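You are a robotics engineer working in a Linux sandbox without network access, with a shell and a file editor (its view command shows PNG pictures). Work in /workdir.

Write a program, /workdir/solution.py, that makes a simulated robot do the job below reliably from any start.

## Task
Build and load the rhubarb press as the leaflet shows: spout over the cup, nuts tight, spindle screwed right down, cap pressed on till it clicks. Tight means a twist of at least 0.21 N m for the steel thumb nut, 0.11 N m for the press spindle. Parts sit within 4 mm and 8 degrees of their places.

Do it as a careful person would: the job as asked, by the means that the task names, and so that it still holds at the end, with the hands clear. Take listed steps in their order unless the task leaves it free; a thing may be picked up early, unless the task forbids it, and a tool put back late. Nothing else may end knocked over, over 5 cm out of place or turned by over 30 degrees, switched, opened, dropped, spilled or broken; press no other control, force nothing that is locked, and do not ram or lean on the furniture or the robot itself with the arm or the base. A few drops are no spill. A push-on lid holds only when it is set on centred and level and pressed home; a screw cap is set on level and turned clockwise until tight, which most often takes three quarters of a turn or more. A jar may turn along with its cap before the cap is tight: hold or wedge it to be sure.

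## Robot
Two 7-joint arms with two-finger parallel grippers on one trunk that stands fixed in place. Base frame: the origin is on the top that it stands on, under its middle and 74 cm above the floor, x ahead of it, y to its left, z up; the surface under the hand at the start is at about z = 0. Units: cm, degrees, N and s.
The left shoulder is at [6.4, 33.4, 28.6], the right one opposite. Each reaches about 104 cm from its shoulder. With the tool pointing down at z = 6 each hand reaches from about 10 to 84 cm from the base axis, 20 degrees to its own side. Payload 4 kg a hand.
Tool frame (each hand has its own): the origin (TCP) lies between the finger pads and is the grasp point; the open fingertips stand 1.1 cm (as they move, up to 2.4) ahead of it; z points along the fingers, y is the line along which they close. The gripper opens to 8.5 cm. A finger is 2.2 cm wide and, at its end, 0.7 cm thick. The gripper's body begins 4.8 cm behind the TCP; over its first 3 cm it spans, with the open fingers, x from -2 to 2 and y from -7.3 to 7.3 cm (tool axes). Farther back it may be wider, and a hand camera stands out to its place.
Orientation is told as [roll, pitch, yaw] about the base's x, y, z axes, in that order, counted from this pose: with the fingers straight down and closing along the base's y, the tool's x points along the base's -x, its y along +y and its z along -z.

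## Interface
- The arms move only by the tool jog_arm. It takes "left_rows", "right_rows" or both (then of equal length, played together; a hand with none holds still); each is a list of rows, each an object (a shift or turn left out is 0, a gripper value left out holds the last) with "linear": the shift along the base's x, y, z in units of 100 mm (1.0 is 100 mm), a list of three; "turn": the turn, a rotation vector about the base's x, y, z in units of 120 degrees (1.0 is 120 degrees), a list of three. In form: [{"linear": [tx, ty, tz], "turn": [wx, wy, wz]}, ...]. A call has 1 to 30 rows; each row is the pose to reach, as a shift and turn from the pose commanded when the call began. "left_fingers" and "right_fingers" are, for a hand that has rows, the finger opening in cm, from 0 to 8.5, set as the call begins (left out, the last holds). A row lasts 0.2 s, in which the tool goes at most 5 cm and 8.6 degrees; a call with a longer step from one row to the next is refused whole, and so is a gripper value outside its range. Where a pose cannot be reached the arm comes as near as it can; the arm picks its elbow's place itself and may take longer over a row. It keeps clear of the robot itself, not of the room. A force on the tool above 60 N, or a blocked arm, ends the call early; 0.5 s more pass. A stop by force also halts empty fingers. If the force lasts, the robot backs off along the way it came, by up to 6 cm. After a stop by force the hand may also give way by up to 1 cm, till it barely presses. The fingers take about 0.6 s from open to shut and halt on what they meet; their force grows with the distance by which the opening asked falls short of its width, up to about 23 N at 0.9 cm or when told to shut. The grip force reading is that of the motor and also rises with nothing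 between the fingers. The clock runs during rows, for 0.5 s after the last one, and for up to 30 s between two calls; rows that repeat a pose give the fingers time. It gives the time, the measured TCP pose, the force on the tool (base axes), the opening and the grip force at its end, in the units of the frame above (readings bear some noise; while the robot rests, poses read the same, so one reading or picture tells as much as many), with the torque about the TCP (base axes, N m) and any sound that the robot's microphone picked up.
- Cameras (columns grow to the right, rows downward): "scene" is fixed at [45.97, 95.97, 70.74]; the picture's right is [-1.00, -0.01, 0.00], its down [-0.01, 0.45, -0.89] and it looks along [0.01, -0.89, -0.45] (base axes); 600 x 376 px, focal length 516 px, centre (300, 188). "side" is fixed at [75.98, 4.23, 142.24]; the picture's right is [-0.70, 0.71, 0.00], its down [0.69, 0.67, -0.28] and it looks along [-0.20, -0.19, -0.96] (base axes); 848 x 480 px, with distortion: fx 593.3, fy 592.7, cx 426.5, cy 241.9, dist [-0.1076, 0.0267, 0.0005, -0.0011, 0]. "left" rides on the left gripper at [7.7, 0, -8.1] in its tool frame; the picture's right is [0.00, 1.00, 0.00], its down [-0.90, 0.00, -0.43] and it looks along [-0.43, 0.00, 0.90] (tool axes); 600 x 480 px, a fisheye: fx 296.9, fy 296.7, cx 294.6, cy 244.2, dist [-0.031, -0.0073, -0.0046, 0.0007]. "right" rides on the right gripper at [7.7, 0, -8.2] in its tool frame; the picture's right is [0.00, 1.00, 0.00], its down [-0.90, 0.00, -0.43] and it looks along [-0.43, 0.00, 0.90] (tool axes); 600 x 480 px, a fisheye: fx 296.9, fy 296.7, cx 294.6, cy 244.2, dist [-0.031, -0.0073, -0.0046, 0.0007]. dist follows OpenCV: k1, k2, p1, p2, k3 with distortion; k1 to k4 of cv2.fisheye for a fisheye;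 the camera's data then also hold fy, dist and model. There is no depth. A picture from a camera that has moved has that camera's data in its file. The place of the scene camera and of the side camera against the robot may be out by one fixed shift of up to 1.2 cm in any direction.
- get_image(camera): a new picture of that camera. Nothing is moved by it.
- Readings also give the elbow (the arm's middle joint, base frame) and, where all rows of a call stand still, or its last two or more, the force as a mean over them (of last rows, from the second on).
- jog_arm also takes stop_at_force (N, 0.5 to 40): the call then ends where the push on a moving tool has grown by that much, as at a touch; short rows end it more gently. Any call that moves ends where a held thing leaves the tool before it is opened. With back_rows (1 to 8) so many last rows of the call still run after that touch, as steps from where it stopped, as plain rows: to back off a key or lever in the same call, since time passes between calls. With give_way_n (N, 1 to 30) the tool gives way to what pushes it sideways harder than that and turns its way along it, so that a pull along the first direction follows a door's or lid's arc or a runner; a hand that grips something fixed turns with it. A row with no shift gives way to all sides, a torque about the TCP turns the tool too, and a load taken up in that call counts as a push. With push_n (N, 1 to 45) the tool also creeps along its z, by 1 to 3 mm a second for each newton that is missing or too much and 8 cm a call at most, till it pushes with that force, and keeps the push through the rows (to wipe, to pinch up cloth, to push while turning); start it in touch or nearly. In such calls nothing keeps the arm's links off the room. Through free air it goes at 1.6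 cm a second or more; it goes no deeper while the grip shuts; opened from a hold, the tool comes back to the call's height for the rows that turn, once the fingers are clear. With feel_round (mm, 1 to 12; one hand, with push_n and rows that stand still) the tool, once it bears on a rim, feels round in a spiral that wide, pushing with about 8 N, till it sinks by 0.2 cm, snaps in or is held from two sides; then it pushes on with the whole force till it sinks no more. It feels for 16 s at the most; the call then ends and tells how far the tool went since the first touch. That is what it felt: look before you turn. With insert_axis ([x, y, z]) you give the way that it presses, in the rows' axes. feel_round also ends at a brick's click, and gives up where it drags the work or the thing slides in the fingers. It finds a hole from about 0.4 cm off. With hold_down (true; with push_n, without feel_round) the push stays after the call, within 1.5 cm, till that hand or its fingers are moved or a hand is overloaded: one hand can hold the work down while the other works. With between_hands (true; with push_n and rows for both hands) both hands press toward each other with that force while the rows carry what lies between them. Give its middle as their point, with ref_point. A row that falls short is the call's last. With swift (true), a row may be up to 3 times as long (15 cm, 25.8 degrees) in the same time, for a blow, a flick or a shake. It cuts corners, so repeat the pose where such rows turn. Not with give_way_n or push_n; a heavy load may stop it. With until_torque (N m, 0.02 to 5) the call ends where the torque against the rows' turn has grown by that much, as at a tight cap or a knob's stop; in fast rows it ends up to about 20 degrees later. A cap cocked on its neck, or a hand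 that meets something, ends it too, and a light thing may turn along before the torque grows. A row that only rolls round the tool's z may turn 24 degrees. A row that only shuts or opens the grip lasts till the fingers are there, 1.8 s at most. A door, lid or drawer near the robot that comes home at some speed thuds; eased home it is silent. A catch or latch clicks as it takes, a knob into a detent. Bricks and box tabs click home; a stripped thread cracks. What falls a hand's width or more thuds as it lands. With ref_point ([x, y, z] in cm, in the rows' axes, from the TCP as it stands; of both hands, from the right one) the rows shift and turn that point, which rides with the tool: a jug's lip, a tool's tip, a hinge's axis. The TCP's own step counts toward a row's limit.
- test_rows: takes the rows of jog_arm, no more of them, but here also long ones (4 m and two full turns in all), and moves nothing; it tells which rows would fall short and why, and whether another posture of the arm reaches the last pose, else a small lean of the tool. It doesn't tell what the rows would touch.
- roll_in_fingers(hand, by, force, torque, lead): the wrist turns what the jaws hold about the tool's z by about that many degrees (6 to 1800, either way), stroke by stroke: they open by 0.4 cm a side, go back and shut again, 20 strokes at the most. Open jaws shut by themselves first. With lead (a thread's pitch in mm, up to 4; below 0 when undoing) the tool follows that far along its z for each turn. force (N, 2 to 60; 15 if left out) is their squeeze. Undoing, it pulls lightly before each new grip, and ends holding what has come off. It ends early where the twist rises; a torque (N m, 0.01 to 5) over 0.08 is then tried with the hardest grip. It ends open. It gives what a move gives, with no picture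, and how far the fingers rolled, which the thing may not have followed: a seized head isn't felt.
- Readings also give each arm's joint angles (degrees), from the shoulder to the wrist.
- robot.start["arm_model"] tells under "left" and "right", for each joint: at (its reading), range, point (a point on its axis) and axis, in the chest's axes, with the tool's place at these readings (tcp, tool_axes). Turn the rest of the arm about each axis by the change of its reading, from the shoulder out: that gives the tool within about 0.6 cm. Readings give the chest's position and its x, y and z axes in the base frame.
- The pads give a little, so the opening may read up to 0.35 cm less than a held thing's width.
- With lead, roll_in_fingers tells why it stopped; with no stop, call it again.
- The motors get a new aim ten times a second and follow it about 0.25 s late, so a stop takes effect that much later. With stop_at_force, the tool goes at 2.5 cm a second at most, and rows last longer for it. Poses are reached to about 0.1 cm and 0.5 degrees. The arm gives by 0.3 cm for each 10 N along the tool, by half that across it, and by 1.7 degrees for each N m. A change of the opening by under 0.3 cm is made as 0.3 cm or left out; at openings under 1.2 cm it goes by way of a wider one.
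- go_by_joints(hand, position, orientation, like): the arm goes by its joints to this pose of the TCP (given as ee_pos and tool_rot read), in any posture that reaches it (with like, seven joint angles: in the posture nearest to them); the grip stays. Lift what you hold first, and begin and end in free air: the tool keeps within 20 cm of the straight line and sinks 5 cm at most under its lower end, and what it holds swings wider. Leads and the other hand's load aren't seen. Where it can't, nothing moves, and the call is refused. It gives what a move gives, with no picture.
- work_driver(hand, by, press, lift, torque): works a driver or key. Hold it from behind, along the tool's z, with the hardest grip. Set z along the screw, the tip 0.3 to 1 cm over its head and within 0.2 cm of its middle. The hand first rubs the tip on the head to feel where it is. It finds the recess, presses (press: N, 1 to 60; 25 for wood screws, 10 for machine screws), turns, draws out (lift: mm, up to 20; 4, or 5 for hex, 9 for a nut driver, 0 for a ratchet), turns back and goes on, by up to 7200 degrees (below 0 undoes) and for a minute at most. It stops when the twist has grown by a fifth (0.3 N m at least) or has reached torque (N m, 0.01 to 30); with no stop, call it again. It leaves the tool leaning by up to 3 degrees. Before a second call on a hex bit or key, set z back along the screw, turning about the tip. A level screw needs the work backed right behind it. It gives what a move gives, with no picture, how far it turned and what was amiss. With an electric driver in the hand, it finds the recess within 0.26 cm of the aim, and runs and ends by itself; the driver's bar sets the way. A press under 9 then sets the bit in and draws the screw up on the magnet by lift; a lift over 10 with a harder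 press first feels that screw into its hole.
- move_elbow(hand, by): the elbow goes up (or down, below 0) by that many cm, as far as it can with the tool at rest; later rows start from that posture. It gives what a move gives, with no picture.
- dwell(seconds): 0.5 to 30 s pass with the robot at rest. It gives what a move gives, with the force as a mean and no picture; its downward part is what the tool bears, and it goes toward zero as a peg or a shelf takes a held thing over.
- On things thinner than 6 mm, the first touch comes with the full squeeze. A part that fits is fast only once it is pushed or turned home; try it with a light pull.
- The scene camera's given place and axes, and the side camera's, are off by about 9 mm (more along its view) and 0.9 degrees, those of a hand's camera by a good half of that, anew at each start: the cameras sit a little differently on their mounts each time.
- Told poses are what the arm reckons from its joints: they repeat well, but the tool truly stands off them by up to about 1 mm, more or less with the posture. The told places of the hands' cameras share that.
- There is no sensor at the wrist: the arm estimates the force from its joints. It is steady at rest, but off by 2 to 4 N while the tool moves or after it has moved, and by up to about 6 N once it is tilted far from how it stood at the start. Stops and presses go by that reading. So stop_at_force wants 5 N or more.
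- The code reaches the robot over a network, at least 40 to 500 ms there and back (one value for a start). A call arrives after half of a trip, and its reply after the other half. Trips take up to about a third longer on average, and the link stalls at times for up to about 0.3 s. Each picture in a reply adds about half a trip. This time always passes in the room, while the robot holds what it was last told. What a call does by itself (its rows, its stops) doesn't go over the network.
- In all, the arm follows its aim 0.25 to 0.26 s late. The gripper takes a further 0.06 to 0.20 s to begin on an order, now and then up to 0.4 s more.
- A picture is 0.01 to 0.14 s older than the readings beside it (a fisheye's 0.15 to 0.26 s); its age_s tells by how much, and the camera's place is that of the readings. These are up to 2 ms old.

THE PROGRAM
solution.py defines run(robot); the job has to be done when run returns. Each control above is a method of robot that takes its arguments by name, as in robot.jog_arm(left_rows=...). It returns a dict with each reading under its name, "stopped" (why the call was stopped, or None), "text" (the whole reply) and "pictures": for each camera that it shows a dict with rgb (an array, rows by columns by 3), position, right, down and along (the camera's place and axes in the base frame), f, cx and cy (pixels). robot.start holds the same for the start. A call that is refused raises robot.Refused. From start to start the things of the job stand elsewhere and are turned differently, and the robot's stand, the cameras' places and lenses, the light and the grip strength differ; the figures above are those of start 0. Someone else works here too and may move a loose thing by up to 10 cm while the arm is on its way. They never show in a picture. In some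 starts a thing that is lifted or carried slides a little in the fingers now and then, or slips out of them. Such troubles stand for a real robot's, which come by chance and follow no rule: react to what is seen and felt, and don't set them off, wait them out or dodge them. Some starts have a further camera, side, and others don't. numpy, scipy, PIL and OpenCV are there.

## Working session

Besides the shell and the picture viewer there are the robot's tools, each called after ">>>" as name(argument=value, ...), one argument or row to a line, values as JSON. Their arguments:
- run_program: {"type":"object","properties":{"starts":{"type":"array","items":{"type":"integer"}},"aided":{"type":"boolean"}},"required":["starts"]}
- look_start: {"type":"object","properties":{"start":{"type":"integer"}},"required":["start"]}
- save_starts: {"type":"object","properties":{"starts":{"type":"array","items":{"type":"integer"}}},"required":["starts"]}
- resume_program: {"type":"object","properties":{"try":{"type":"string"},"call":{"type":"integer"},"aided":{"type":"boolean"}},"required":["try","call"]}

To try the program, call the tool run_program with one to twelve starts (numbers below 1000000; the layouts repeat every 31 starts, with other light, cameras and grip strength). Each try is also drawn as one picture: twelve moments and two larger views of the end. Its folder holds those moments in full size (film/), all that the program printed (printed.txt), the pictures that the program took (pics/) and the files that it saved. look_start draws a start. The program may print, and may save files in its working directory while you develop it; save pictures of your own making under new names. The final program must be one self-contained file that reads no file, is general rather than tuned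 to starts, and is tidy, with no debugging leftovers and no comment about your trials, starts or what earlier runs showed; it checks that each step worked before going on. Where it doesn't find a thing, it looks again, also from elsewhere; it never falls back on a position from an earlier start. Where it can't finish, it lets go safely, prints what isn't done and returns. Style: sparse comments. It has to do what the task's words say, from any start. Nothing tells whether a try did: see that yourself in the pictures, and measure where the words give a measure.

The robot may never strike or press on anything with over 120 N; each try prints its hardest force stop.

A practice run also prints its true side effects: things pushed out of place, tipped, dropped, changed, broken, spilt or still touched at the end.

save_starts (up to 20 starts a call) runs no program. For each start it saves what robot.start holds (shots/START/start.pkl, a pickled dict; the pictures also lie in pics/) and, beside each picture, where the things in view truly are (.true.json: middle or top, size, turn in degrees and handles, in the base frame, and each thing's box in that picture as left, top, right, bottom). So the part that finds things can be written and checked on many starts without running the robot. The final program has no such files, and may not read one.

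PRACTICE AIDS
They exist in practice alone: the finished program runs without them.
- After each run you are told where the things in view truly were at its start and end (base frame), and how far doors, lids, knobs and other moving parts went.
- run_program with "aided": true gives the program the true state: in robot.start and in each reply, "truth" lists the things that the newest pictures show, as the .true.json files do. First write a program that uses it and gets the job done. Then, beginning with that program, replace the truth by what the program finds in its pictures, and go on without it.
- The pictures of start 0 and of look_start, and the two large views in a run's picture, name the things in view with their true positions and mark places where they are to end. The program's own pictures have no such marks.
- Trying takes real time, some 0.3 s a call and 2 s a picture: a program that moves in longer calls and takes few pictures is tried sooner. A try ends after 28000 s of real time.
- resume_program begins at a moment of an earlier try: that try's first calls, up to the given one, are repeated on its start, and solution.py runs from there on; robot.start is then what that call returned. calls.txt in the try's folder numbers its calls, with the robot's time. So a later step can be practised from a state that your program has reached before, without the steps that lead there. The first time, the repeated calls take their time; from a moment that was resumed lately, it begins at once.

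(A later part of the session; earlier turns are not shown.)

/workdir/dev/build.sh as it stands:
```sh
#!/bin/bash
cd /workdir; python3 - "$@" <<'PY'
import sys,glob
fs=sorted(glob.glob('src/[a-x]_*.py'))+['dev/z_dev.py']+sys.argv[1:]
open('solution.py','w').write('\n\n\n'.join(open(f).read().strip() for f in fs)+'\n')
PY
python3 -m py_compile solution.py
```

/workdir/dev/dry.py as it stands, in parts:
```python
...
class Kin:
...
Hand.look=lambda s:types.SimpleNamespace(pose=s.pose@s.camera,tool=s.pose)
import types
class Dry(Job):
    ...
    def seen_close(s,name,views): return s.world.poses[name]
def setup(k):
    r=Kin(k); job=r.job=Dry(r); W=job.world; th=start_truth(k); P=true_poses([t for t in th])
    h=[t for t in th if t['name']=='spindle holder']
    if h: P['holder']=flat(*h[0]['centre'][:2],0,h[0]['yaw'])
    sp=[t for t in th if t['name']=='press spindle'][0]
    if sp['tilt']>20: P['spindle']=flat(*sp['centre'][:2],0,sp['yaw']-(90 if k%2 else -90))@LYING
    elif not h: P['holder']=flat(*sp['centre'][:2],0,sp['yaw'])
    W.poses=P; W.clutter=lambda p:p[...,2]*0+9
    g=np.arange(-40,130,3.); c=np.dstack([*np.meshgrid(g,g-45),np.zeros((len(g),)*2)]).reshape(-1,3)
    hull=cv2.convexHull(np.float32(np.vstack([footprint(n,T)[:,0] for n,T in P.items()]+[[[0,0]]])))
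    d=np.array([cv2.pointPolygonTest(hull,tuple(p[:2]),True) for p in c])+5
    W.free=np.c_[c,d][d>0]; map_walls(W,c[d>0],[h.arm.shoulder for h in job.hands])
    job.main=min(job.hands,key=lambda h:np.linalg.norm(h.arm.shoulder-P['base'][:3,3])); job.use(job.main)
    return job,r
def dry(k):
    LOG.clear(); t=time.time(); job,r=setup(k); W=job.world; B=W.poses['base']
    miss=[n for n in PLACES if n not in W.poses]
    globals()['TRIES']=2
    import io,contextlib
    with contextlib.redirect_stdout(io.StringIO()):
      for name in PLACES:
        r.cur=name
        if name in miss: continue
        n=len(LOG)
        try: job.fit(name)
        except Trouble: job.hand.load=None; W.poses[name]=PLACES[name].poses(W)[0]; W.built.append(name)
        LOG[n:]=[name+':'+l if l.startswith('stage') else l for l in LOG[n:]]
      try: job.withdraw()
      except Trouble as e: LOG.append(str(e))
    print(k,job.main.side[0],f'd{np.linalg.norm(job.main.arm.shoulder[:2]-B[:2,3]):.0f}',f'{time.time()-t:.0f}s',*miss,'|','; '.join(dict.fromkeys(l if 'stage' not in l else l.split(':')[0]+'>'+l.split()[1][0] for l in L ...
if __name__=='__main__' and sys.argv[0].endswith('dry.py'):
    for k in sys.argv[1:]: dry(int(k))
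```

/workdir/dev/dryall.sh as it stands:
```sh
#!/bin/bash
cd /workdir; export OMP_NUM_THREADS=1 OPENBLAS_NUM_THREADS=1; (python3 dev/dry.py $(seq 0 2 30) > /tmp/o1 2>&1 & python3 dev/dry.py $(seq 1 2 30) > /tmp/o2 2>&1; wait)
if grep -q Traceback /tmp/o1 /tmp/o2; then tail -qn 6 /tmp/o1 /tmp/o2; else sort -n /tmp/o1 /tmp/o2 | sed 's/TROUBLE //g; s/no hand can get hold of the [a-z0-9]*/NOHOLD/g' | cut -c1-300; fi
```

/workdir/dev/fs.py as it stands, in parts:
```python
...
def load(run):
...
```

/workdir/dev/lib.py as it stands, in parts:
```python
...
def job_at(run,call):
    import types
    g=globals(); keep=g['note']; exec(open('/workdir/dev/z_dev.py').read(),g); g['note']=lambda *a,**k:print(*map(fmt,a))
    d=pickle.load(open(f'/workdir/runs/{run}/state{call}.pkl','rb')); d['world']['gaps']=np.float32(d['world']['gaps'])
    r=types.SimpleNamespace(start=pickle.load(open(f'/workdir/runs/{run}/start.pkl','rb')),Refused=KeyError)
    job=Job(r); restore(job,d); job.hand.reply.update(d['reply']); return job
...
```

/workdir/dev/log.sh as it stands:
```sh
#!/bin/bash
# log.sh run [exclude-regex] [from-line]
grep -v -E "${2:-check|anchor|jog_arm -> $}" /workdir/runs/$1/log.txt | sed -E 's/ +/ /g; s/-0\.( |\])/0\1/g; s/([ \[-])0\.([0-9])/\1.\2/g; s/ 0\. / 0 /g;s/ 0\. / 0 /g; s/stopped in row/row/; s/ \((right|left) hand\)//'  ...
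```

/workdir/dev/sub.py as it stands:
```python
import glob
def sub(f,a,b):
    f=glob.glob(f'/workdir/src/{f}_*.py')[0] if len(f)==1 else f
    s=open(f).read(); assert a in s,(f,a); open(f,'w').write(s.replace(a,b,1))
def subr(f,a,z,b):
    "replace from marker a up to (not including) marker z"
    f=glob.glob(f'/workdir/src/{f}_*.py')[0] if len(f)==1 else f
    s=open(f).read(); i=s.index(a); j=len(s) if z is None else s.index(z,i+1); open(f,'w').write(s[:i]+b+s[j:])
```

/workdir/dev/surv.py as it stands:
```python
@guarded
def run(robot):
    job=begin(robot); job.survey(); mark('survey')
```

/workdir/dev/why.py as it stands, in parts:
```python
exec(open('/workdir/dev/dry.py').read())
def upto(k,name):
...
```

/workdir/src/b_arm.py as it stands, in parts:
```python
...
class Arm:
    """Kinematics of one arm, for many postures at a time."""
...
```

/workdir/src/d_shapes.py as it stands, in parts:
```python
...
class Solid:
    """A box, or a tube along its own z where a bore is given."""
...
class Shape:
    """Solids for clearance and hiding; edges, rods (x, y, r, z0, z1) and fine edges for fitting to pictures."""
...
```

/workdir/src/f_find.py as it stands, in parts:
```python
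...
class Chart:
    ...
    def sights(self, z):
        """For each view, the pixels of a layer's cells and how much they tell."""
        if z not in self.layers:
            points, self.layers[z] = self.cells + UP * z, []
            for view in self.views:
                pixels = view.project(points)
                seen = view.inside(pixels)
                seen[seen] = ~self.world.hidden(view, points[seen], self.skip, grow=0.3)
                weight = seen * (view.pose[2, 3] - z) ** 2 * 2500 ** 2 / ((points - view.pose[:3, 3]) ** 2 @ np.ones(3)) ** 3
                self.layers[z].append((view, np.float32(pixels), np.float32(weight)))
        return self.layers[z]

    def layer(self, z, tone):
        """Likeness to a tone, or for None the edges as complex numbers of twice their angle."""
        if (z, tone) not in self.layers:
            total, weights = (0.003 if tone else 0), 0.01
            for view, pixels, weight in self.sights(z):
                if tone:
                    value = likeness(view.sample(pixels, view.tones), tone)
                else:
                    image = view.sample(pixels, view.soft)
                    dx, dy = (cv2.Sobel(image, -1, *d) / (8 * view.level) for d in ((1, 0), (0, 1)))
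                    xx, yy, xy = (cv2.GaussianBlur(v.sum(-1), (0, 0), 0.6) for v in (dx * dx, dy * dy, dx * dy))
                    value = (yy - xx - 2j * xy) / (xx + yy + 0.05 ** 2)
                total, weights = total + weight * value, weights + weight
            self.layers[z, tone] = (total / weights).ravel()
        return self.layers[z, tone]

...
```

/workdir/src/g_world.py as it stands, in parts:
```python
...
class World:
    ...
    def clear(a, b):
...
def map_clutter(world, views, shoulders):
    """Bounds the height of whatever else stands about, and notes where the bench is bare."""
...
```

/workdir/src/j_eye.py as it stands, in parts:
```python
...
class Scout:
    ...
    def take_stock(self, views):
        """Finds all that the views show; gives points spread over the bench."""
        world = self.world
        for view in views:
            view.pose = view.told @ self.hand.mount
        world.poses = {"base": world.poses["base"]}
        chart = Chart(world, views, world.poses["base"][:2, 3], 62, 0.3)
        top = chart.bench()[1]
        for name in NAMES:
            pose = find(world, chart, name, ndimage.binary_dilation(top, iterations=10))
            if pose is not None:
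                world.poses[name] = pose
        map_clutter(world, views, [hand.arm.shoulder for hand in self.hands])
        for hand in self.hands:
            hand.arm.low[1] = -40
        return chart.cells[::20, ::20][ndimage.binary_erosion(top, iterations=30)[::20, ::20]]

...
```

>>> run_program(
  starts=[32,33,36,37,38,39,40,41,42],
  aided=true,
)

```text
start 32: the program ran to its end; ended at 69 s after 23 calls; force stops 0; side effects: none; picture: runs/031_start32/film.png
truly, at the start (base frame, cm): press base middle [54.1, -35.7, 9.2], turned 135.0 degrees; juice cup middle [61.4, -17.8, 1.8], turned 128.0 degrees; juice strainer middle [44.7, -11.0, 1.3], turned 29.0 degrees; juice pan middle [79.0, -42.1, 1.1], turned 143.0 degrees; press basket middle [95.1, -50.0, 2.9], turned -171.0 degrees; rhubarb pulp bag middle [67.3, -50.3, 0.9], turned 17.0 degrees; drain disc middle [61.5, -61.3, 0.5], turned -111.0 degrees; rhubarb pulp bag middle [48.7, -55.7, 0.9], turned 89.0 degrees; press plate middle [66.9, -27.7, 1.4], turned -136.0 degrees; press beam middle [19.1, -5.8, 0.9], turned 106.0 degrees; press handle middle [38.3, -38.9, 0.7], turned -59.0 degrees; steel thumb nut middle [48.8, -20.6, 0.8], turned -98.0 degrees; steel thumb nut middle [41.6, -21.4, 0.8], turned 117.0 degrees; press spindle middle [54.7, -13.2, 1.4], turned 67.0 degrees; spindle cap middle [39.1, -6.7, 0.9], turned -85.0 degrees; rhubarb press leaflet middle [24.5, -55.1, 13.3], turned 134.0 degrees
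truly, at the end (base frame, cm): press base middle [54.1, -35.7, 9.2], turned 135.0 degrees; juice cup middle [61.4, -17.8, 1.8], turned 128.0 degrees; juice strainer middle [44.7, -11.0, 1.3], turned 29.0 degrees; juice pan middle [79.0, -42.1, 1.1], turned 143.0 degrees; press basket middle [95.1, -50.0, 2.9], turned -171.0 degrees; rhubarb pulp bag middle [67.3, -50.3, 0.9], turned 17.0 degrees; drain disc middle [61.5, -61.3, 0.5], turned -111.0 degrees; rhubarb pulp bag middle [48.7, -55.7, 0.9], turned 89.0 degrees; press plate middle [66.9, -27.7, 1.4], turned -136.0 degrees; press beam middle [19.1, -5.8, 0.9], turned 106.0 degrees; press handle middle [38.3, -38.9, 0.7], turned -59.0 degrees; steel thumb nut middle [48.8, -20.6, 0.8], turned -98.0 degrees; steel thumb nut middle [41.6, -21.4, 0.8], turned 117.0 degrees; press spindle middle [54.7, -13.2, 1.4], turned 67.0 degrees; spindle cap middle [39.1, -6.7, 0.9], turned -85.0 degrees; spindle holder middle [37.5, -16.2, 2.3], turned 135.0 degrees

start 33: the program ran to its end; ended at 74 s after 25 calls; force stops 0; side effects: none; picture: runs/031_start33/film.png
truly, at the start (base frame, cm): press base middle [55.9, -35.4, 9.2], turned 137.0 degrees; juice cup middle [54.7, -13.8, 1.8], turned -40.0 degrees; juice strainer middle [25.3, -0.8, 1.3], turned 128.0 degrees; juice pan middle [78.1, -44.0, 1.1], turned -26.0 degrees; press basket middle [93.7, -49.8, 2.9], turned -172.0 degrees; rhubarb pulp bag middle [65.1, -49.4, 0.9], turned 127.0 degrees; drain disc middle [73.8, -77.9, 0.5], turned -11.0 degrees; rhubarb pulp bag middle [69.8, -59.7, 0.9], turned 126.0 degrees; press plate middle [60.1, -66.2, 1.4], turned 149.0 degrees; press beam middle [24.9, -16.2, 0.9],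 turned -137.0 degrees; press handle middle [36.3, -29.7, 0.7], turned 154.0 degrees; steel thumb nut middle [43.3, -19.4, 0.8], turned -35.0 degrees; steel thumb nut middle [43.5, -28.0, 0.8], turned 131.0 degrees; press spindle middle [40.3, -7.7, 1.4], turned 125.0 degrees; spindle cap middle [35.4, 0.2, 0.9], turned 60.0 degrees; rhubarb press leaflet middle [31.9, -49.5, 13.3], turned 134.0 degrees
truly, at the end (base frame, cm): press base middle [55.9, -35.4, 9.2], turned 137.0 degrees; juice cup middle [54.7, -13.8, 1.8], turned -40.0 degrees; juice strainer middle [25.3, -0.8, 1.3], turned 128.0 degrees; juice pan middle [78.1, -44.0, 1.1], turned -26.0 degrees; press basket middle [93.7, -49.8, 2.9], turned -172.0 degrees; rhubarb pulp bag middle [65.1, -49.4, 0.9], turned 127.0 degrees; drain disc middle [73.8, -77.9, 0.5], turned -11.0 degrees; rhubarb pulp bag middle [69.8, -59.7, 0.9], turned 126.0 degrees; press plate middle [60.1, -66.2, 1.4], turned 149.0 degrees; press beam middle [24.9, -16.2, 0.9], turned -137.0 degrees; press handle middle [36.3, -29.7, 0.7], turned 154.0 degrees; steel thumb nut middle [43.3, -19.4, 0.8], turned -35.0 degrees; steel thumb nut middle [43.5, -28.0, 0.8], turned 131.0 degrees; press spindle middle [40.3, -7.7, 1.4], turned 125.0 degrees; spindle cap middle [35.4, 0.2, 0.9], turned 60.0 degrees; spindle holder middle [37.5, -16.2, 2.3], turned 135.0 degrees

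start 36: the program ran to its end; ended at 68 s after 27 calls; force stops 0; side effects: none; picture: runs/031_start36/film.png
truly, at the start (base frame, cm): press base middle [54.1, -35.7, 9.2], turned 135.0 degrees; juice cup middle [47.4, -11.6, 1.8], turned 33.0 degrees; juice strainer middle [58.2, -17.4, 1.3], turned -10.0 degrees; juice pan middle [66.6, -52.1, 1.1], turned 137.0 degrees; press basket middle [82.8, -47.1, 2.9], turned 111.0 degrees; rhubarb pulp bag middle [45.2, -51.4, 0.9], turned -108.0 degrees; drain disc middle [77.6, -66.9, 0.5], turned 134.0 degrees; rhubarb pulp bag middle [52.5, -58.6, 0.9], turned -21.0 degrees; press plate middle [57.7, -70.2, 1.4], turned 102.0 degrees; press beam middle [20.4, -14.4, 0.9], turned 129.0 degrees; press handle middle [27.6, -33.6, 0.7], turned -48.0 degrees; steel thumb nut middle [36.5, -23.6, 0.8], turned 49.0 degrees; steel thumb nut middle [41.1, -44.5, 0.8], turned -73.0 degrees; press spindle middle [43.0, -19.9, 1.4], turned 121.0 degrees; spindle cap middle [37.6, -2.4, 0.9], turned 34.0 degrees; rhubarb press leaflet middle [27.7, -59.5, 13.3], turned 127.0 degrees
truly, at the end (base frame, cm): press base middle [54.1, -35.7, 9.2], turned 135.0 degrees; juice cup middle [47.4, -11.6, 1.8], turned 33.0 degrees; juice strainer middle [58.2, -17.4, 1.3], turned -10.0 degrees; juice pan middle [66.6, -52.1, 1.1], turned 137.0 degrees; press basket middle [82.8, -47.1, 2.9], turned 111.0 degrees; rhubarb pulp bag middle [45.2, -51.4, 0.9], turned -108.0 degrees; drain disc middle [77.6, -66.9, 0.5], turned 134.0 degrees; rhubarb pulp bag middle [52.5, -58.6, 0.9], turned -21.0 degrees; press plate middle [57.7, -70.2, 1.4], turned 102.0 degrees; press beam middle [20.4, -14.4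, 0.9], turned 129.0 degrees; press handle middle [27.6, -33.6, 0.7], turned -48.0 degrees; steel thumb nut middle [36.5, -23.6, 0.8], turned 49.0 degrees; steel thumb nut middle [41.1, -44.5, 0.8], turned -73.0 degrees; press spindle middle [43.0, -19.9, 1.4], turned 121.0 degrees; spindle cap middle [37.6, -2.4, 0.9], turned 34.0 degrees; stirrer crank middle [84.5, -71.7, 2.6], turned -145.0 degrees

start 37: the program ran to its end; ended at 67 s after 26 calls; force stops 0; side effects: none; picture: runs/031_start37/film.png
truly, at the start (base frame, cm): press base middle [45.3, -28.3, 9.2], turned 134.0 degrees; juice cup middle [47.6, -6.7, 1.8], turned 63.0 degrees; juice strainer middle [55.4, -15.4, 1.3], turned -74.0 degrees; juice pan middle [67.8, -36.3, 1.1], turned 142.0 degrees; press basket middle [83.3, -41.0, 2.9], turned -127.0 degrees; rhubarb pulp bag middle [36.7, -40.0, 0.9], turned -140.0 degrees; drain disc middle [71.2, -56.3, 0.5], turned 104.0 degrees; rhubarb pulp bag middle [58.1, -47.4, 0.9], turned 17.0 degrees; press plate middle [62.3, -65.6, 1.4], turned -51.0 degrees; press beam middle [20.4, 8.7, 0.9], turned 148.0 degrees; press handle middle [18.3, -11.5, 0.7], turned 156.0 degrees; steel thumb nut middle [41.9, -10.8, 0.8], turned -48.0 degrees; steel thumb nut middle [28.4, -20.7, 0.8], turned -51.0 degrees; press spindle middle [37.6, -0.3, 1.4], turned 112.0 degrees; spindle cap middle [36.2, 9.4, 0.9], turned -118.0 degrees; rhubarb press leaflet middle [28.4, -58.8, 13.3], turned 139.0 degrees
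truly, at the end (base frame, cm): press base middle [45.3, -28.3, 9.2], turned 134.0 degrees; juice cup middle [47.6, -6.7, 1.8], turned 63.0 degrees; juice strainer middle [55.4, -15.4, 1.3], turned -74.0 degrees; juice pan middle [67.8, -36.3, 1.1], turned 142.0 degrees; press basket middle [83.3, -41.0, 2.9], turned -127.0 degrees; rhubarb pulp bag middle [36.7, -40.0, 0.9], turned -140.0 degrees; drain disc middle [71.2, -56.3, 0.5], turned 104.0 degrees; rhubarb pulp bag middle [58.1, -47.4, 0.9], turned 17.0 degrees; press plate middle [62.3, -65.6, 1.4], turned -51.0 degrees; press beam middle [20.4, 8.7, 0.9], turned 148.0 degrees; press handle middle [18.3, -11.5, 0.7], turned 156.0 degrees; steel thumb nut middle [41.9, -10.8, 0.8], turned -48.0 degrees; steel thumb nut middle [28.4, -20.7, 0.8], turned -51.0 degrees; press spindle middle [37.6, -0.3, 1.4], turned 112.0 degrees; spindle cap middle [36.2, 9.4, 0.9], turned -118.0 degrees; spindle holder middle [30.4, -9.2, 2.3], turned 135.0 degrees

start 38: the program ran to its end; ended at 77 s after 26 calls; force stops 0; side effects: none; picture: runs/031_start38/film.png
truly, at the start (base frame, cm): press base middle [42.0, -37.4, 9.2], turned -55.0 degrees; juice cup middle [53.6, -15.1, 1.8], turned -62.0 degrees; juice strainer middle [23.4, 7.0, 1.3], turned -108.0 degrees; juice pan middle [67.3, -33.5, 1.1], turned -134.0 degrees; press basket middle [90.9, -48.0, 2.9], turned 116.0 degrees; rhubarb pulp bag middle [80.8, -40.6, 0.9], turned 46.0 degrees; drain disc middle [67.2, -55.3, 0.5], turned 44.0 degrees; rhubarb pulp bag middle [60.7, -44.7, 0.9], turned -26.0 degrees; press plate middle [58.9, -60.7, 1.4], turned -160.0 degrees; press beam middle [15.3, -8.4, 0.9], turned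 -165.0 degrees; press handle middle [20.5, -30.3, 0.7], turned 136.0 degrees; steel thumb nut middle [45.0, -12.5, 0.8], turned -89.0 degrees; steel thumb nut middle [34.2, -23.5, 0.8], turned 155.0 degrees; press spindle middle [36.7, -2.3, 1.4], turned -173.0 degrees; spindle cap middle [27.0, -2.1, 0.9], turned 14.0 degrees; rhubarb press leaflet middle [31.5, -60.3, 13.3], turned 135.0 degrees
truly, at the end (base frame, cm): press base middle [42.0, -37.4, 9.2], turned -55.0 degrees; juice cup middle [53.6, -15.1, 1.8], turned -62.0 degrees; juice strainer middle [23.4, 7.0, 1.3], turned -108.0 degrees; juice pan middle [67.3, -33.5, 1.1], turned -134.0 degrees; press basket middle [90.9, -48.0, 2.9], turned 116.0 degrees; rhubarb pulp bag middle [80.8, -40.6, 0.9], turned 46.0 degrees; drain disc middle [67.2, -55.3, 0.5], turned 44.0 degrees; rhubarb pulp bag middle [60.7, -44.7, 0.9], turned -26.0 degrees; press plate middle [58.9, -60.7, 1.4], turned -160.0 degrees; press beam middle [15.3, -8.4, 0.9], turned -165.0 degrees; press handle middle [20.5, -30.3, 0.7], turned 136.0 degrees; steel thumb nut middle [45.0, -12.5, 0.8], turned -89.0 degrees; steel thumb nut middle [34.2, -23.5, 0.8], turned 155.0 degrees; press spindle middle [36.7, -2.3, 1.4], turned -173.0 degrees; spindle cap middle [27.0, -2.1, 0.9], turned 14.0 degrees; rhubarb press leaflet middle [31.5, -60.3, 13.3], turned 135.0 degrees

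start 39: the program ran to its end; ended at 72 s after 25 calls; force stops 0; side effects: none; picture: runs/031_start39/film.png
truly, at the start (base frame, cm): press base middle [48.4, -28.9, 9.2], turned 137.0 degrees; juice cup middle [52.8, -11.4, 1.8], turned 18.0 degrees; juice strainer middle [37.8, -1.9, 1.3], turned 28.0 degrees; juice pan middle [67.9, -34.8, 1.1], turned 138.0 degrees; press basket middle [69.1, -59.9, 2.9], turned 49.0 degrees; rhubarb pulp bag middle [62.6, -18.9, 0.9], turned -76.0 degrees; drain disc middle [37.1, -41.8, 0.5], turned -27.0 degrees; rhubarb pulp bag middle [62.3, -50.1, 0.9], turned -57.0 degrees; press plate middle [53.7, -57.4, 1.4], turned -9.0 degrees; press beam middle [12.4, -15.5, 0.9], turned 150.0 degrees; press handle middle [25.8, -0.4, 0.7], turned 51.0 degrees; steel thumb nut middle [41.8, -14.7, 0.8], turned 127.0 degrees; steel thumb nut middle [34.8, -19.3, 0.8], turned 156.0 degrees; press spindle middle [32.2, -8.6, 1.4], turned 49.0 degrees; spindle cap middle [46.4, -7.9, 0.9], turned 80.0 degrees; rhubarb press leaflet middle [26.4, -59.1, 13.3], turned 129.0 degrees
truly, at the end (base frame, cm): press base middle [48.4, -28.9, 9.2], turned 137.0 degrees; juice cup middle [52.8, -11.4, 1.8], turned 18.0 degrees; juice strainer middle [37.8, -1.9, 1.3], turned 28.0 degrees; juice pan middle [67.9, -34.8, 1.1], turned 138.0 degrees; press basket middle [69.1, -59.9, 2.9], turned 49.0 degrees; rhubarb pulp bag middle [62.6, -18.9, 0.9], turned -76.0 degrees; drain disc middle [37.1, -41.8, 0.5], turned -27.0 degrees; rhubarb pulp bag middle [62.3, -50.1, 0.9], turned -57.0 degrees; press plate middle [53.7, -57.4, 1.4], turned -9.0 degrees; press beam middle [12.4, -15.5, 0.9], turned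 150.0 degrees; press handle middle [25.8, -0.4, 0.7], turned 51.0 degrees; steel thumb nut middle [41.8, -14.7, 0.8], turned 127.0 degrees; steel thumb nut middle [34.8, -19.3, 0.8], turned 156.0 degrees; press spindle middle [32.2, -8.6, 1.4], turned 49.0 degrees; spindle cap middle [46.4, -7.9, 0.9], turned 80.0 degrees; spindle holder middle [28.0, -8.3, 2.3], turned 140.0 degrees

start 40: the program did not end by itself; ended at 65 s after 23 calls; force stops 0; side effects: none; picture: runs/031_start40/film.png
truly, at the start (base frame, cm): press base middle [58.7, -30.3, 9.2], turned 31.0 degrees; juice cup middle [52.0, -14.5, 1.8], turned 135.0 degrees; juice strainer middle [46.0, -4.0, 1.3], turned 175.0 degrees; juice pan middle [74.9, -41.1, 1.1], turned 134.0 degrees; press basket middle [84.5, -54.6, 2.9], turned 137.0 degrees; rhubarb pulp bag middle [70.5, -57.4, 0.9], turned -151.0 degrees; drain disc middle [62.6, -51.7, 0.5], turned 120.0 degrees; rhubarb pulp bag middle [61.3, -69.9, 0.9], turned 64.0 degrees; press plate middle [56.0, -59.0, 1.4], turned 23.0 degrees; press beam middle [17.3, -9.8, 0.9], turned 20.0 degrees; press handle middle [43.8, -49.6, 0.7], turned -59.0 degrees; steel thumb nut middle [44.1, -23.1, 0.8], turned 154.0 degrees; steel thumb nut middle [39.6, -26.9, 0.8], turned -21.0 degrees; press spindle middle [40.1, -11.8, 1.4], turned -48.0 degrees; spindle cap middle [28.2, -1.3, 0.9], turned 168.0 degrees; rhubarb press leaflet middle [26.6, -56.8, 13.3], turned 135.0 degrees
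truly, at the end (base frame, cm): press base middle [58.7, -30.3, 9.2], turned 31.0 degrees; juice cup middle [52.0, -14.5, 1.8], turned 135.0 degrees; juice strainer middle [46.0, -4.0, 1.3], turned 175.0 degrees; juice pan middle [74.9, -41.1, 1.1], turned 134.0 degrees; press basket middle [84.5, -54.6, 2.9], turned 137.0 degrees; rhubarb pulp bag middle [70.5, -57.4, 0.9], turned -151.0 degrees; drain disc middle [62.6, -51.7, 0.5], turned 120.0 degrees; rhubarb pulp bag middle [61.3, -69.9, 0.9], turned 64.0 degrees; press plate middle [56.0, -59.0, 1.4], turned 23.0 degrees; press beam middle [17.3, -9.8, 0.9], turned 20.0 degrees; press handle middle [43.8, -49.6, 0.7], turned -59.0 degrees; steel thumb nut middle [44.1, -23.1, 0.8], turned 154.0 degrees; steel thumb nut middle [39.6, -26.9, 0.8], turned -21.0 degrees; press spindle middle [40.1, -11.8, 1.4], turned -48.0 degrees; spindle cap middle [28.2, -1.3, 0.9], turned 168.0 degrees; spindle holder middle [37.5, -16.2, 2.3], turned 135.0 degrees

start 41: the program ran to its end; ended at 65 s after 25 calls; force stops 0; side effects: none; picture: runs/031_start41/film.png
truly, at the start (base frame, cm): press base middle [54.1, -35.7, 9.2], turned 135.0 degrees; juice cup middle [50.6, -14.8, 1.8], turned -145.0 degrees; juice strainer middle [58.8, -19.6, 1.3], turned 138.0 degrees; juice pan middle [77.0, -41.9, 1.1], turned 116.0 degrees; press basket middle [93.4, -50.2, 2.9], turned -23.0 degrees; rhubarb pulp bag middle [73.6, -60.9, 0.9], turned 119.0 degrees; drain disc middle [67.3, -51.7, 0.5], turned -117.0 degrees; rhubarb pulp bag middle [50.1, -52.2, 0.9], turned 138.0 degrees; press plate middle [57.3, -58.1, 1.4], turned 162.0 degrees; press beam middle [17.6, -5.7, 0.9], turned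 -37.0 degrees; press handle middle [30.0, -43.7, 0.7], turned 141.0 degrees; steel thumb nut middle [45.7, -19.5, 0.8], turned -60.0 degrees; steel thumb nut middle [39.0, -27.3, 0.8], turned -90.0 degrees; press spindle middle [29.4, -29.9, 1.4], turned -151.0 degrees; spindle cap middle [43.3, -9.6, 0.9], turned 175.0 degrees; rhubarb press leaflet middle [32.6, -65.6, 13.3], turned 136.0 degrees
truly, at the end (base frame, cm): press base middle [54.1, -35.7, 9.2], turned 135.0 degrees; juice cup middle [50.6, -14.8, 1.8], turned -145.0 degrees; juice strainer middle [58.8, -19.6, 1.3], turned 138.0 degrees; juice pan middle [77.0, -41.9, 1.1], turned 116.0 degrees; press basket middle [93.4, -50.2, 2.9], turned -23.0 degrees; rhubarb pulp bag middle [73.6, -60.9, 0.9], turned 119.0 degrees; drain disc middle [67.3, -51.7, 0.5], turned -117.0 degrees; rhubarb pulp bag middle [50.1, -52.2, 0.9], turned 138.0 degrees; press plate middle [57.3, -58.1, 1.4], turned 162.0 degrees; press beam middle [17.6, -5.7, 0.9], turned -37.0 degrees; press handle middle [30.0, -43.7, 0.7], turned 141.0 degrees; steel thumb nut middle [45.7, -19.5, 0.8], turned -60.0 degrees; steel thumb nut middle [39.0, -27.3, 0.8], turned -90.0 degrees; press spindle middle [29.4, -29.9, 1.4], turned -151.0 degrees; spindle cap middle [43.3, -9.6, 0.9], turned 175.0 degrees; spindle holder middle [37.5, -16.3, 2.3], turned 135.0 degrees

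start 42: the program ran to its end; ended at 73 s after 26 calls; force stops 0; side effects: none; picture: runs/031_start42/film.png
truly, at the start (base frame, cm): press base middle [50.2, -26.2, 9.2], turned 38.0 degrees; juice cup middle [45.2, -5.0, 1.8], turned -128.0 degrees; juice strainer middle [25.4, 10.5, 1.3], turned -92.0 degrees; juice pan middle [68.7, -34.4, 1.1], turned 133.0 degrees; press basket middle [76.6, -47.4, 2.9], turned 150.0 degrees; rhubarb pulp bag middle [59.0, -42.6, 0.9], turned 148.0 degrees; drain disc middle [35.7, -41.2, 0.5], turned 177.0 degrees; rhubarb pulp bag middle [65.5, -64.1, 0.9], turned 140.0 degrees; press plate middle [51.5, -51.0, 1.4], turned -166.0 degrees; press beam middle [9.8, -7.7, 0.9], turned -161.0 degrees; press handle middle [23.1, -16.0, 0.7], turned 168.0 degrees; steel thumb nut middle [39.4, -9.1, 0.8], turned -160.0 degrees; steel thumb nut middle [34.0, -17.6, 0.8], turned -5.0 degrees; press spindle middle [31.6, -3.2, 1.4], turned 107.0 degrees; spindle cap middle [40.0, 3.9, 0.9], turned -165.0 degrees; spindle holder middle [30.4, -9.2, 2.3], turned 135.0 degrees
truly, at the end (base frame, cm): press base middle [50.2, -26.2, 9.2], turned 38.0 degrees; juice cup middle [45.2, -5.0, 1.8], turned -128.0 degrees; juice strainer middle [25.4, 10.5, 1.3], turned -92.0 degrees; juice pan middle [68.7, -34.4, 1.1], turned 133.0 degrees; press basket middle [76.6, -47.4, 2.9], turned 150.0 degrees; rhubarb pulp bag middle [59.0, -42.6, 0.9], turned 148.0 degrees; drain disc middle [35.7, -41.2, 0.5], turned 177.0 degrees; rhubarb pulp bag middle [65.5, -64.1, 0.9], turned 140.0 degrees; press plate middle [51.5, -51.0, 1.4], turned -166.0 degrees; press beam middle [9.8, -7.7, 0.9], turned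 -161.0 degrees; press handle middle [23.1, -16.0, 0.7], turned 168.0 degrees; steel thumb nut middle [39.4, -9.1, 0.8], turned -160.0 degrees; steel thumb nut middle [34.0, -17.6, 0.8], turned -5.0 degrees; press spindle middle [31.6, -3.2, 1.4], turned 107.0 degrees; spindle cap middle [40.0, 3.9, 0.9], turned -165.0 degrees; stirrer crank middle [77.4, -64.7, 2.6], turned -145.0 degrees
```

```bash
cd /workdir; ls runs/031_start40; cat runs/031_start40/printed.txt | tail; tail -3 runs/031_start40/calls.txt; dev/log.sh 031_start40; dmesg 2>/dev/null | tail -5 | cut -c1-200; free -m; stat -c '%y %n' runs/031_*/calls.txt | cut -c12-19,36-; cat /sys/fs/cgroup/memory.events 2>/dev/null
```

```text
calls.txt
film
film.png
log.txt
pics
printed.txt
solution.py
start.pkl
21 49.4 s get_image
22 64.5 s go_by_joints
23 64.7 s get_image
[8|p3] calibrated 3 [ .37 .46 -.85 -.22 -.77 .09] [ 56.89 -27.14 0 ]
[15|p6] calibrated 6 [ .44 .39 -.92 -.13 -.78 .11] [ 56.82 -27.23 0 ]
[15|p6] survey 3 missing ['strainer', 'cap'] wanted 10
[21|p9] survey 6 missing [] wanted 1
               total        used        free      shared  buff/cache   available
Mem:            3984         352        3510          13         342        3631
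Swap:              0           0           0
00:00:00 runs/031_start32/calls.txt
00:00:00 runs/031_start33/calls.txt
00:00:00 runs/031_start36/calls.txt
00:00:00 runs/031_start37/calls.txt
00:00:00 runs/031_start38/calls.txt
00:00:00 runs/031_start39/calls.txt
00:00:00 runs/031_start40/calls.txt
00:00:00 runs/031_start41/calls.txt
00:00:00 runs/031_start42/calls.txt
```

```bash
cd /workdir; cat > /tmp/b.py <<'E'
exec(open('/workdir/dev/fs.py').read())
import resource
rss=lambda:resource.getrusage(resource.RUSAGE_SELF).ru_maxrss//1024
print(rss()); f=glob.glob('/workdir/runs/031_start33/state*.pkl')[0]; job=job_at('031_start33',int(f.split('state')[1][:-4])); V=load('031_start33')[0]; print(len(V),rss())
t=time.time(); job.take_stock(V); print(rss(),time.time()-t)
E
python3 /tmp/b.py
```

```text
82
8 176
576 15.04340147972107
```

```bash
cd /workdir; python3 - <<'E'
import sys; sys.path.insert(0,'dev')
from sub import *
sub('f','''                self.layers[z].append((view, np.float32(pixels), np.float32(weight)))
        return self.layers[z]
''','''                self.layers[z].append((view, np.int16(16 * np.clip(pixels, 0, 2000)), np.float16(weight)))
        return ((view, np.float32(pixels) / 16, np.float32(weight)) for view, pixels, weight in self.layers[z])
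''')
sub('f','''            self.layers[z, tone] = (total / weights).ravel()''','''            self.layers[z, tone] = (total / weights).ravel().astype(np.float32 if tone else np.complex64)''')
sub('j','''        map_clutter(world, views, [hand''','''        chart.layers.clear()
        map_clutter(world, views, [hand''')
E
python3 /tmp/b.py
cat >> dev/dry.py <<'E'
E
python3 - <<'E'
import sys; sys.path.insert(0,'/workdir/dev')
from sub import *
subr('/workdir/dev/dry.py','def setup(k):','def dry(k):','''def latest(k):
    for d in sorted(glob.glob('/workdir/runs/0[3-9]*_start*')+glob.glob('/workdir/runs/1*_start*'),reverse=True):
        if int(d.split('start')[1])%31==k and os.path.exists(d+'/log.txt'):
            m=[l for l in open(d+'/log.txt') if 'MARK survey' in l]
            if m: return d,int(m[0][1:].split('|')[0])
def setup(k):
    d,c=latest(k); st=pickle.load(open(f'{d}/state{c}.pkl','rb')); r=Kin(k); r.start=pickle.load(open(d+'/start.pkl','rb')); r.arms={h:Arm(r.start,h) for h in('left','right')}
    job=r.job=Dry(r); W=job.world; W.__dict__.update(st['world']); W.gaps=np.float32(W.gaps)
    W.parked={k:Shape([Solid(p,(6,6,6),0.0) for p in v]) for k,v in st['parked'].items()}
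    for h,v in zip(job.hands,st['hands']): h.__dict__.update(v); h.arm.low[1]=r.arms[h.side].low[1]=-40
    job.hand=job.main=[h for h in job.hands if h.side==st['main']][0]
    r.r={a:b for a,b in st['reply'].items() if a.startswith(('left_','right_'))}; job.hand.reply.update(r.r)
    return job,r
''')
sub('/workdir/dev/dry.py','import types','import types,os')
sub('/workdir/dev/dry.py','for k in sys.argv[1:]: dry(int(k))','for k in sys.argv[1:]:\n        if latest(int(k)): dry(int(k))')
E
dev/build.sh dev/surv.py; dev/dryall.sh
```

```text
82
8 176
432 10.795834064483643
  hand.shift(raised(over, hand.aim[2, 3] - over[2, 3]))
  hand.shift(raised(over, hand.aim[2, 3] - over[2, 3]))
  hand.shift(raised(pose @ inv(hand.seat), place.near))
  hand.shift(raised(pose @ inv(hand.seat), place.near))
  i = next((i for i in np.argsort(cost)[:5] if np.isfinite(cost[i]) and hand.travel(q[i], raised(poses[i] @ grip, place.rise))), None)
  i = next((i for i in np.argsort(cost)[:5] if np.isfinite(cost[i]) and hand.travel(q[i], raised(poses[i] @ grip, place.rise))), None)
  self.reply.update(getattr(self.robot, control)(**arguments))
  self.reply.update(getattr(self.robot, control)(**arguments))
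/workdir/src/h_hand.py:29: UserWarning: Gimbal lock detected. Setting third angle to zero since it is not possible to uniquely determine all angles.
/workdir/src/h_hand.py:29: UserWarning: Gimbal lock detected. Setting third angle to zero since it is not possible to uniquely determine all angles.
/workdir/src/k_move.py:126: UserWarning: Gimbal lock detected. Setting third angle to zero since it is not possible to uniquely determine all angles.
/workdir/src/k_move.py:126: UserWarning: Gimbal lock detected. Setting third angle to zero since it is not possible to uniquely determine all angles.
/workdir/src/k_move.py:142: UserWarning: Gimbal lock detected. Setting third angle to zero since it is not possible to uniquely determine all angles.
/workdir/src/k_move.py:142: UserWarning: Gimbal lock detected. Setting third angle to zero since it is not possible to uniquely determine all angles.
/workdir/src/k_move.py:146: UserWarning: Gimbal lock detected. Setting third angle to zero since it is not possible to uniquely determine all angles.
/workdir/src/k_move.py:146: UserWarning: Gimbal lock detected. Setting third angle to zero since it is not possible to uniquely determine all angles.
0 r d38 8s | handle>r
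1 r d46 7s | 
2 r d48 7s | nut2>r
3 r d53 7s | 
4 l d41 8s | cap>l
5 r d46 7s | 
6 r d37 6s | 
7 r d39 40s | spindle NOHOLD; handle NOHOLD
8 r d40 42s | beam>r; spindle NOHOLD; handle NOHOLD
10 r d46 6s | 
11 r d43 7s | 
24 r d21 7s | nut1>r; nut2>r
```

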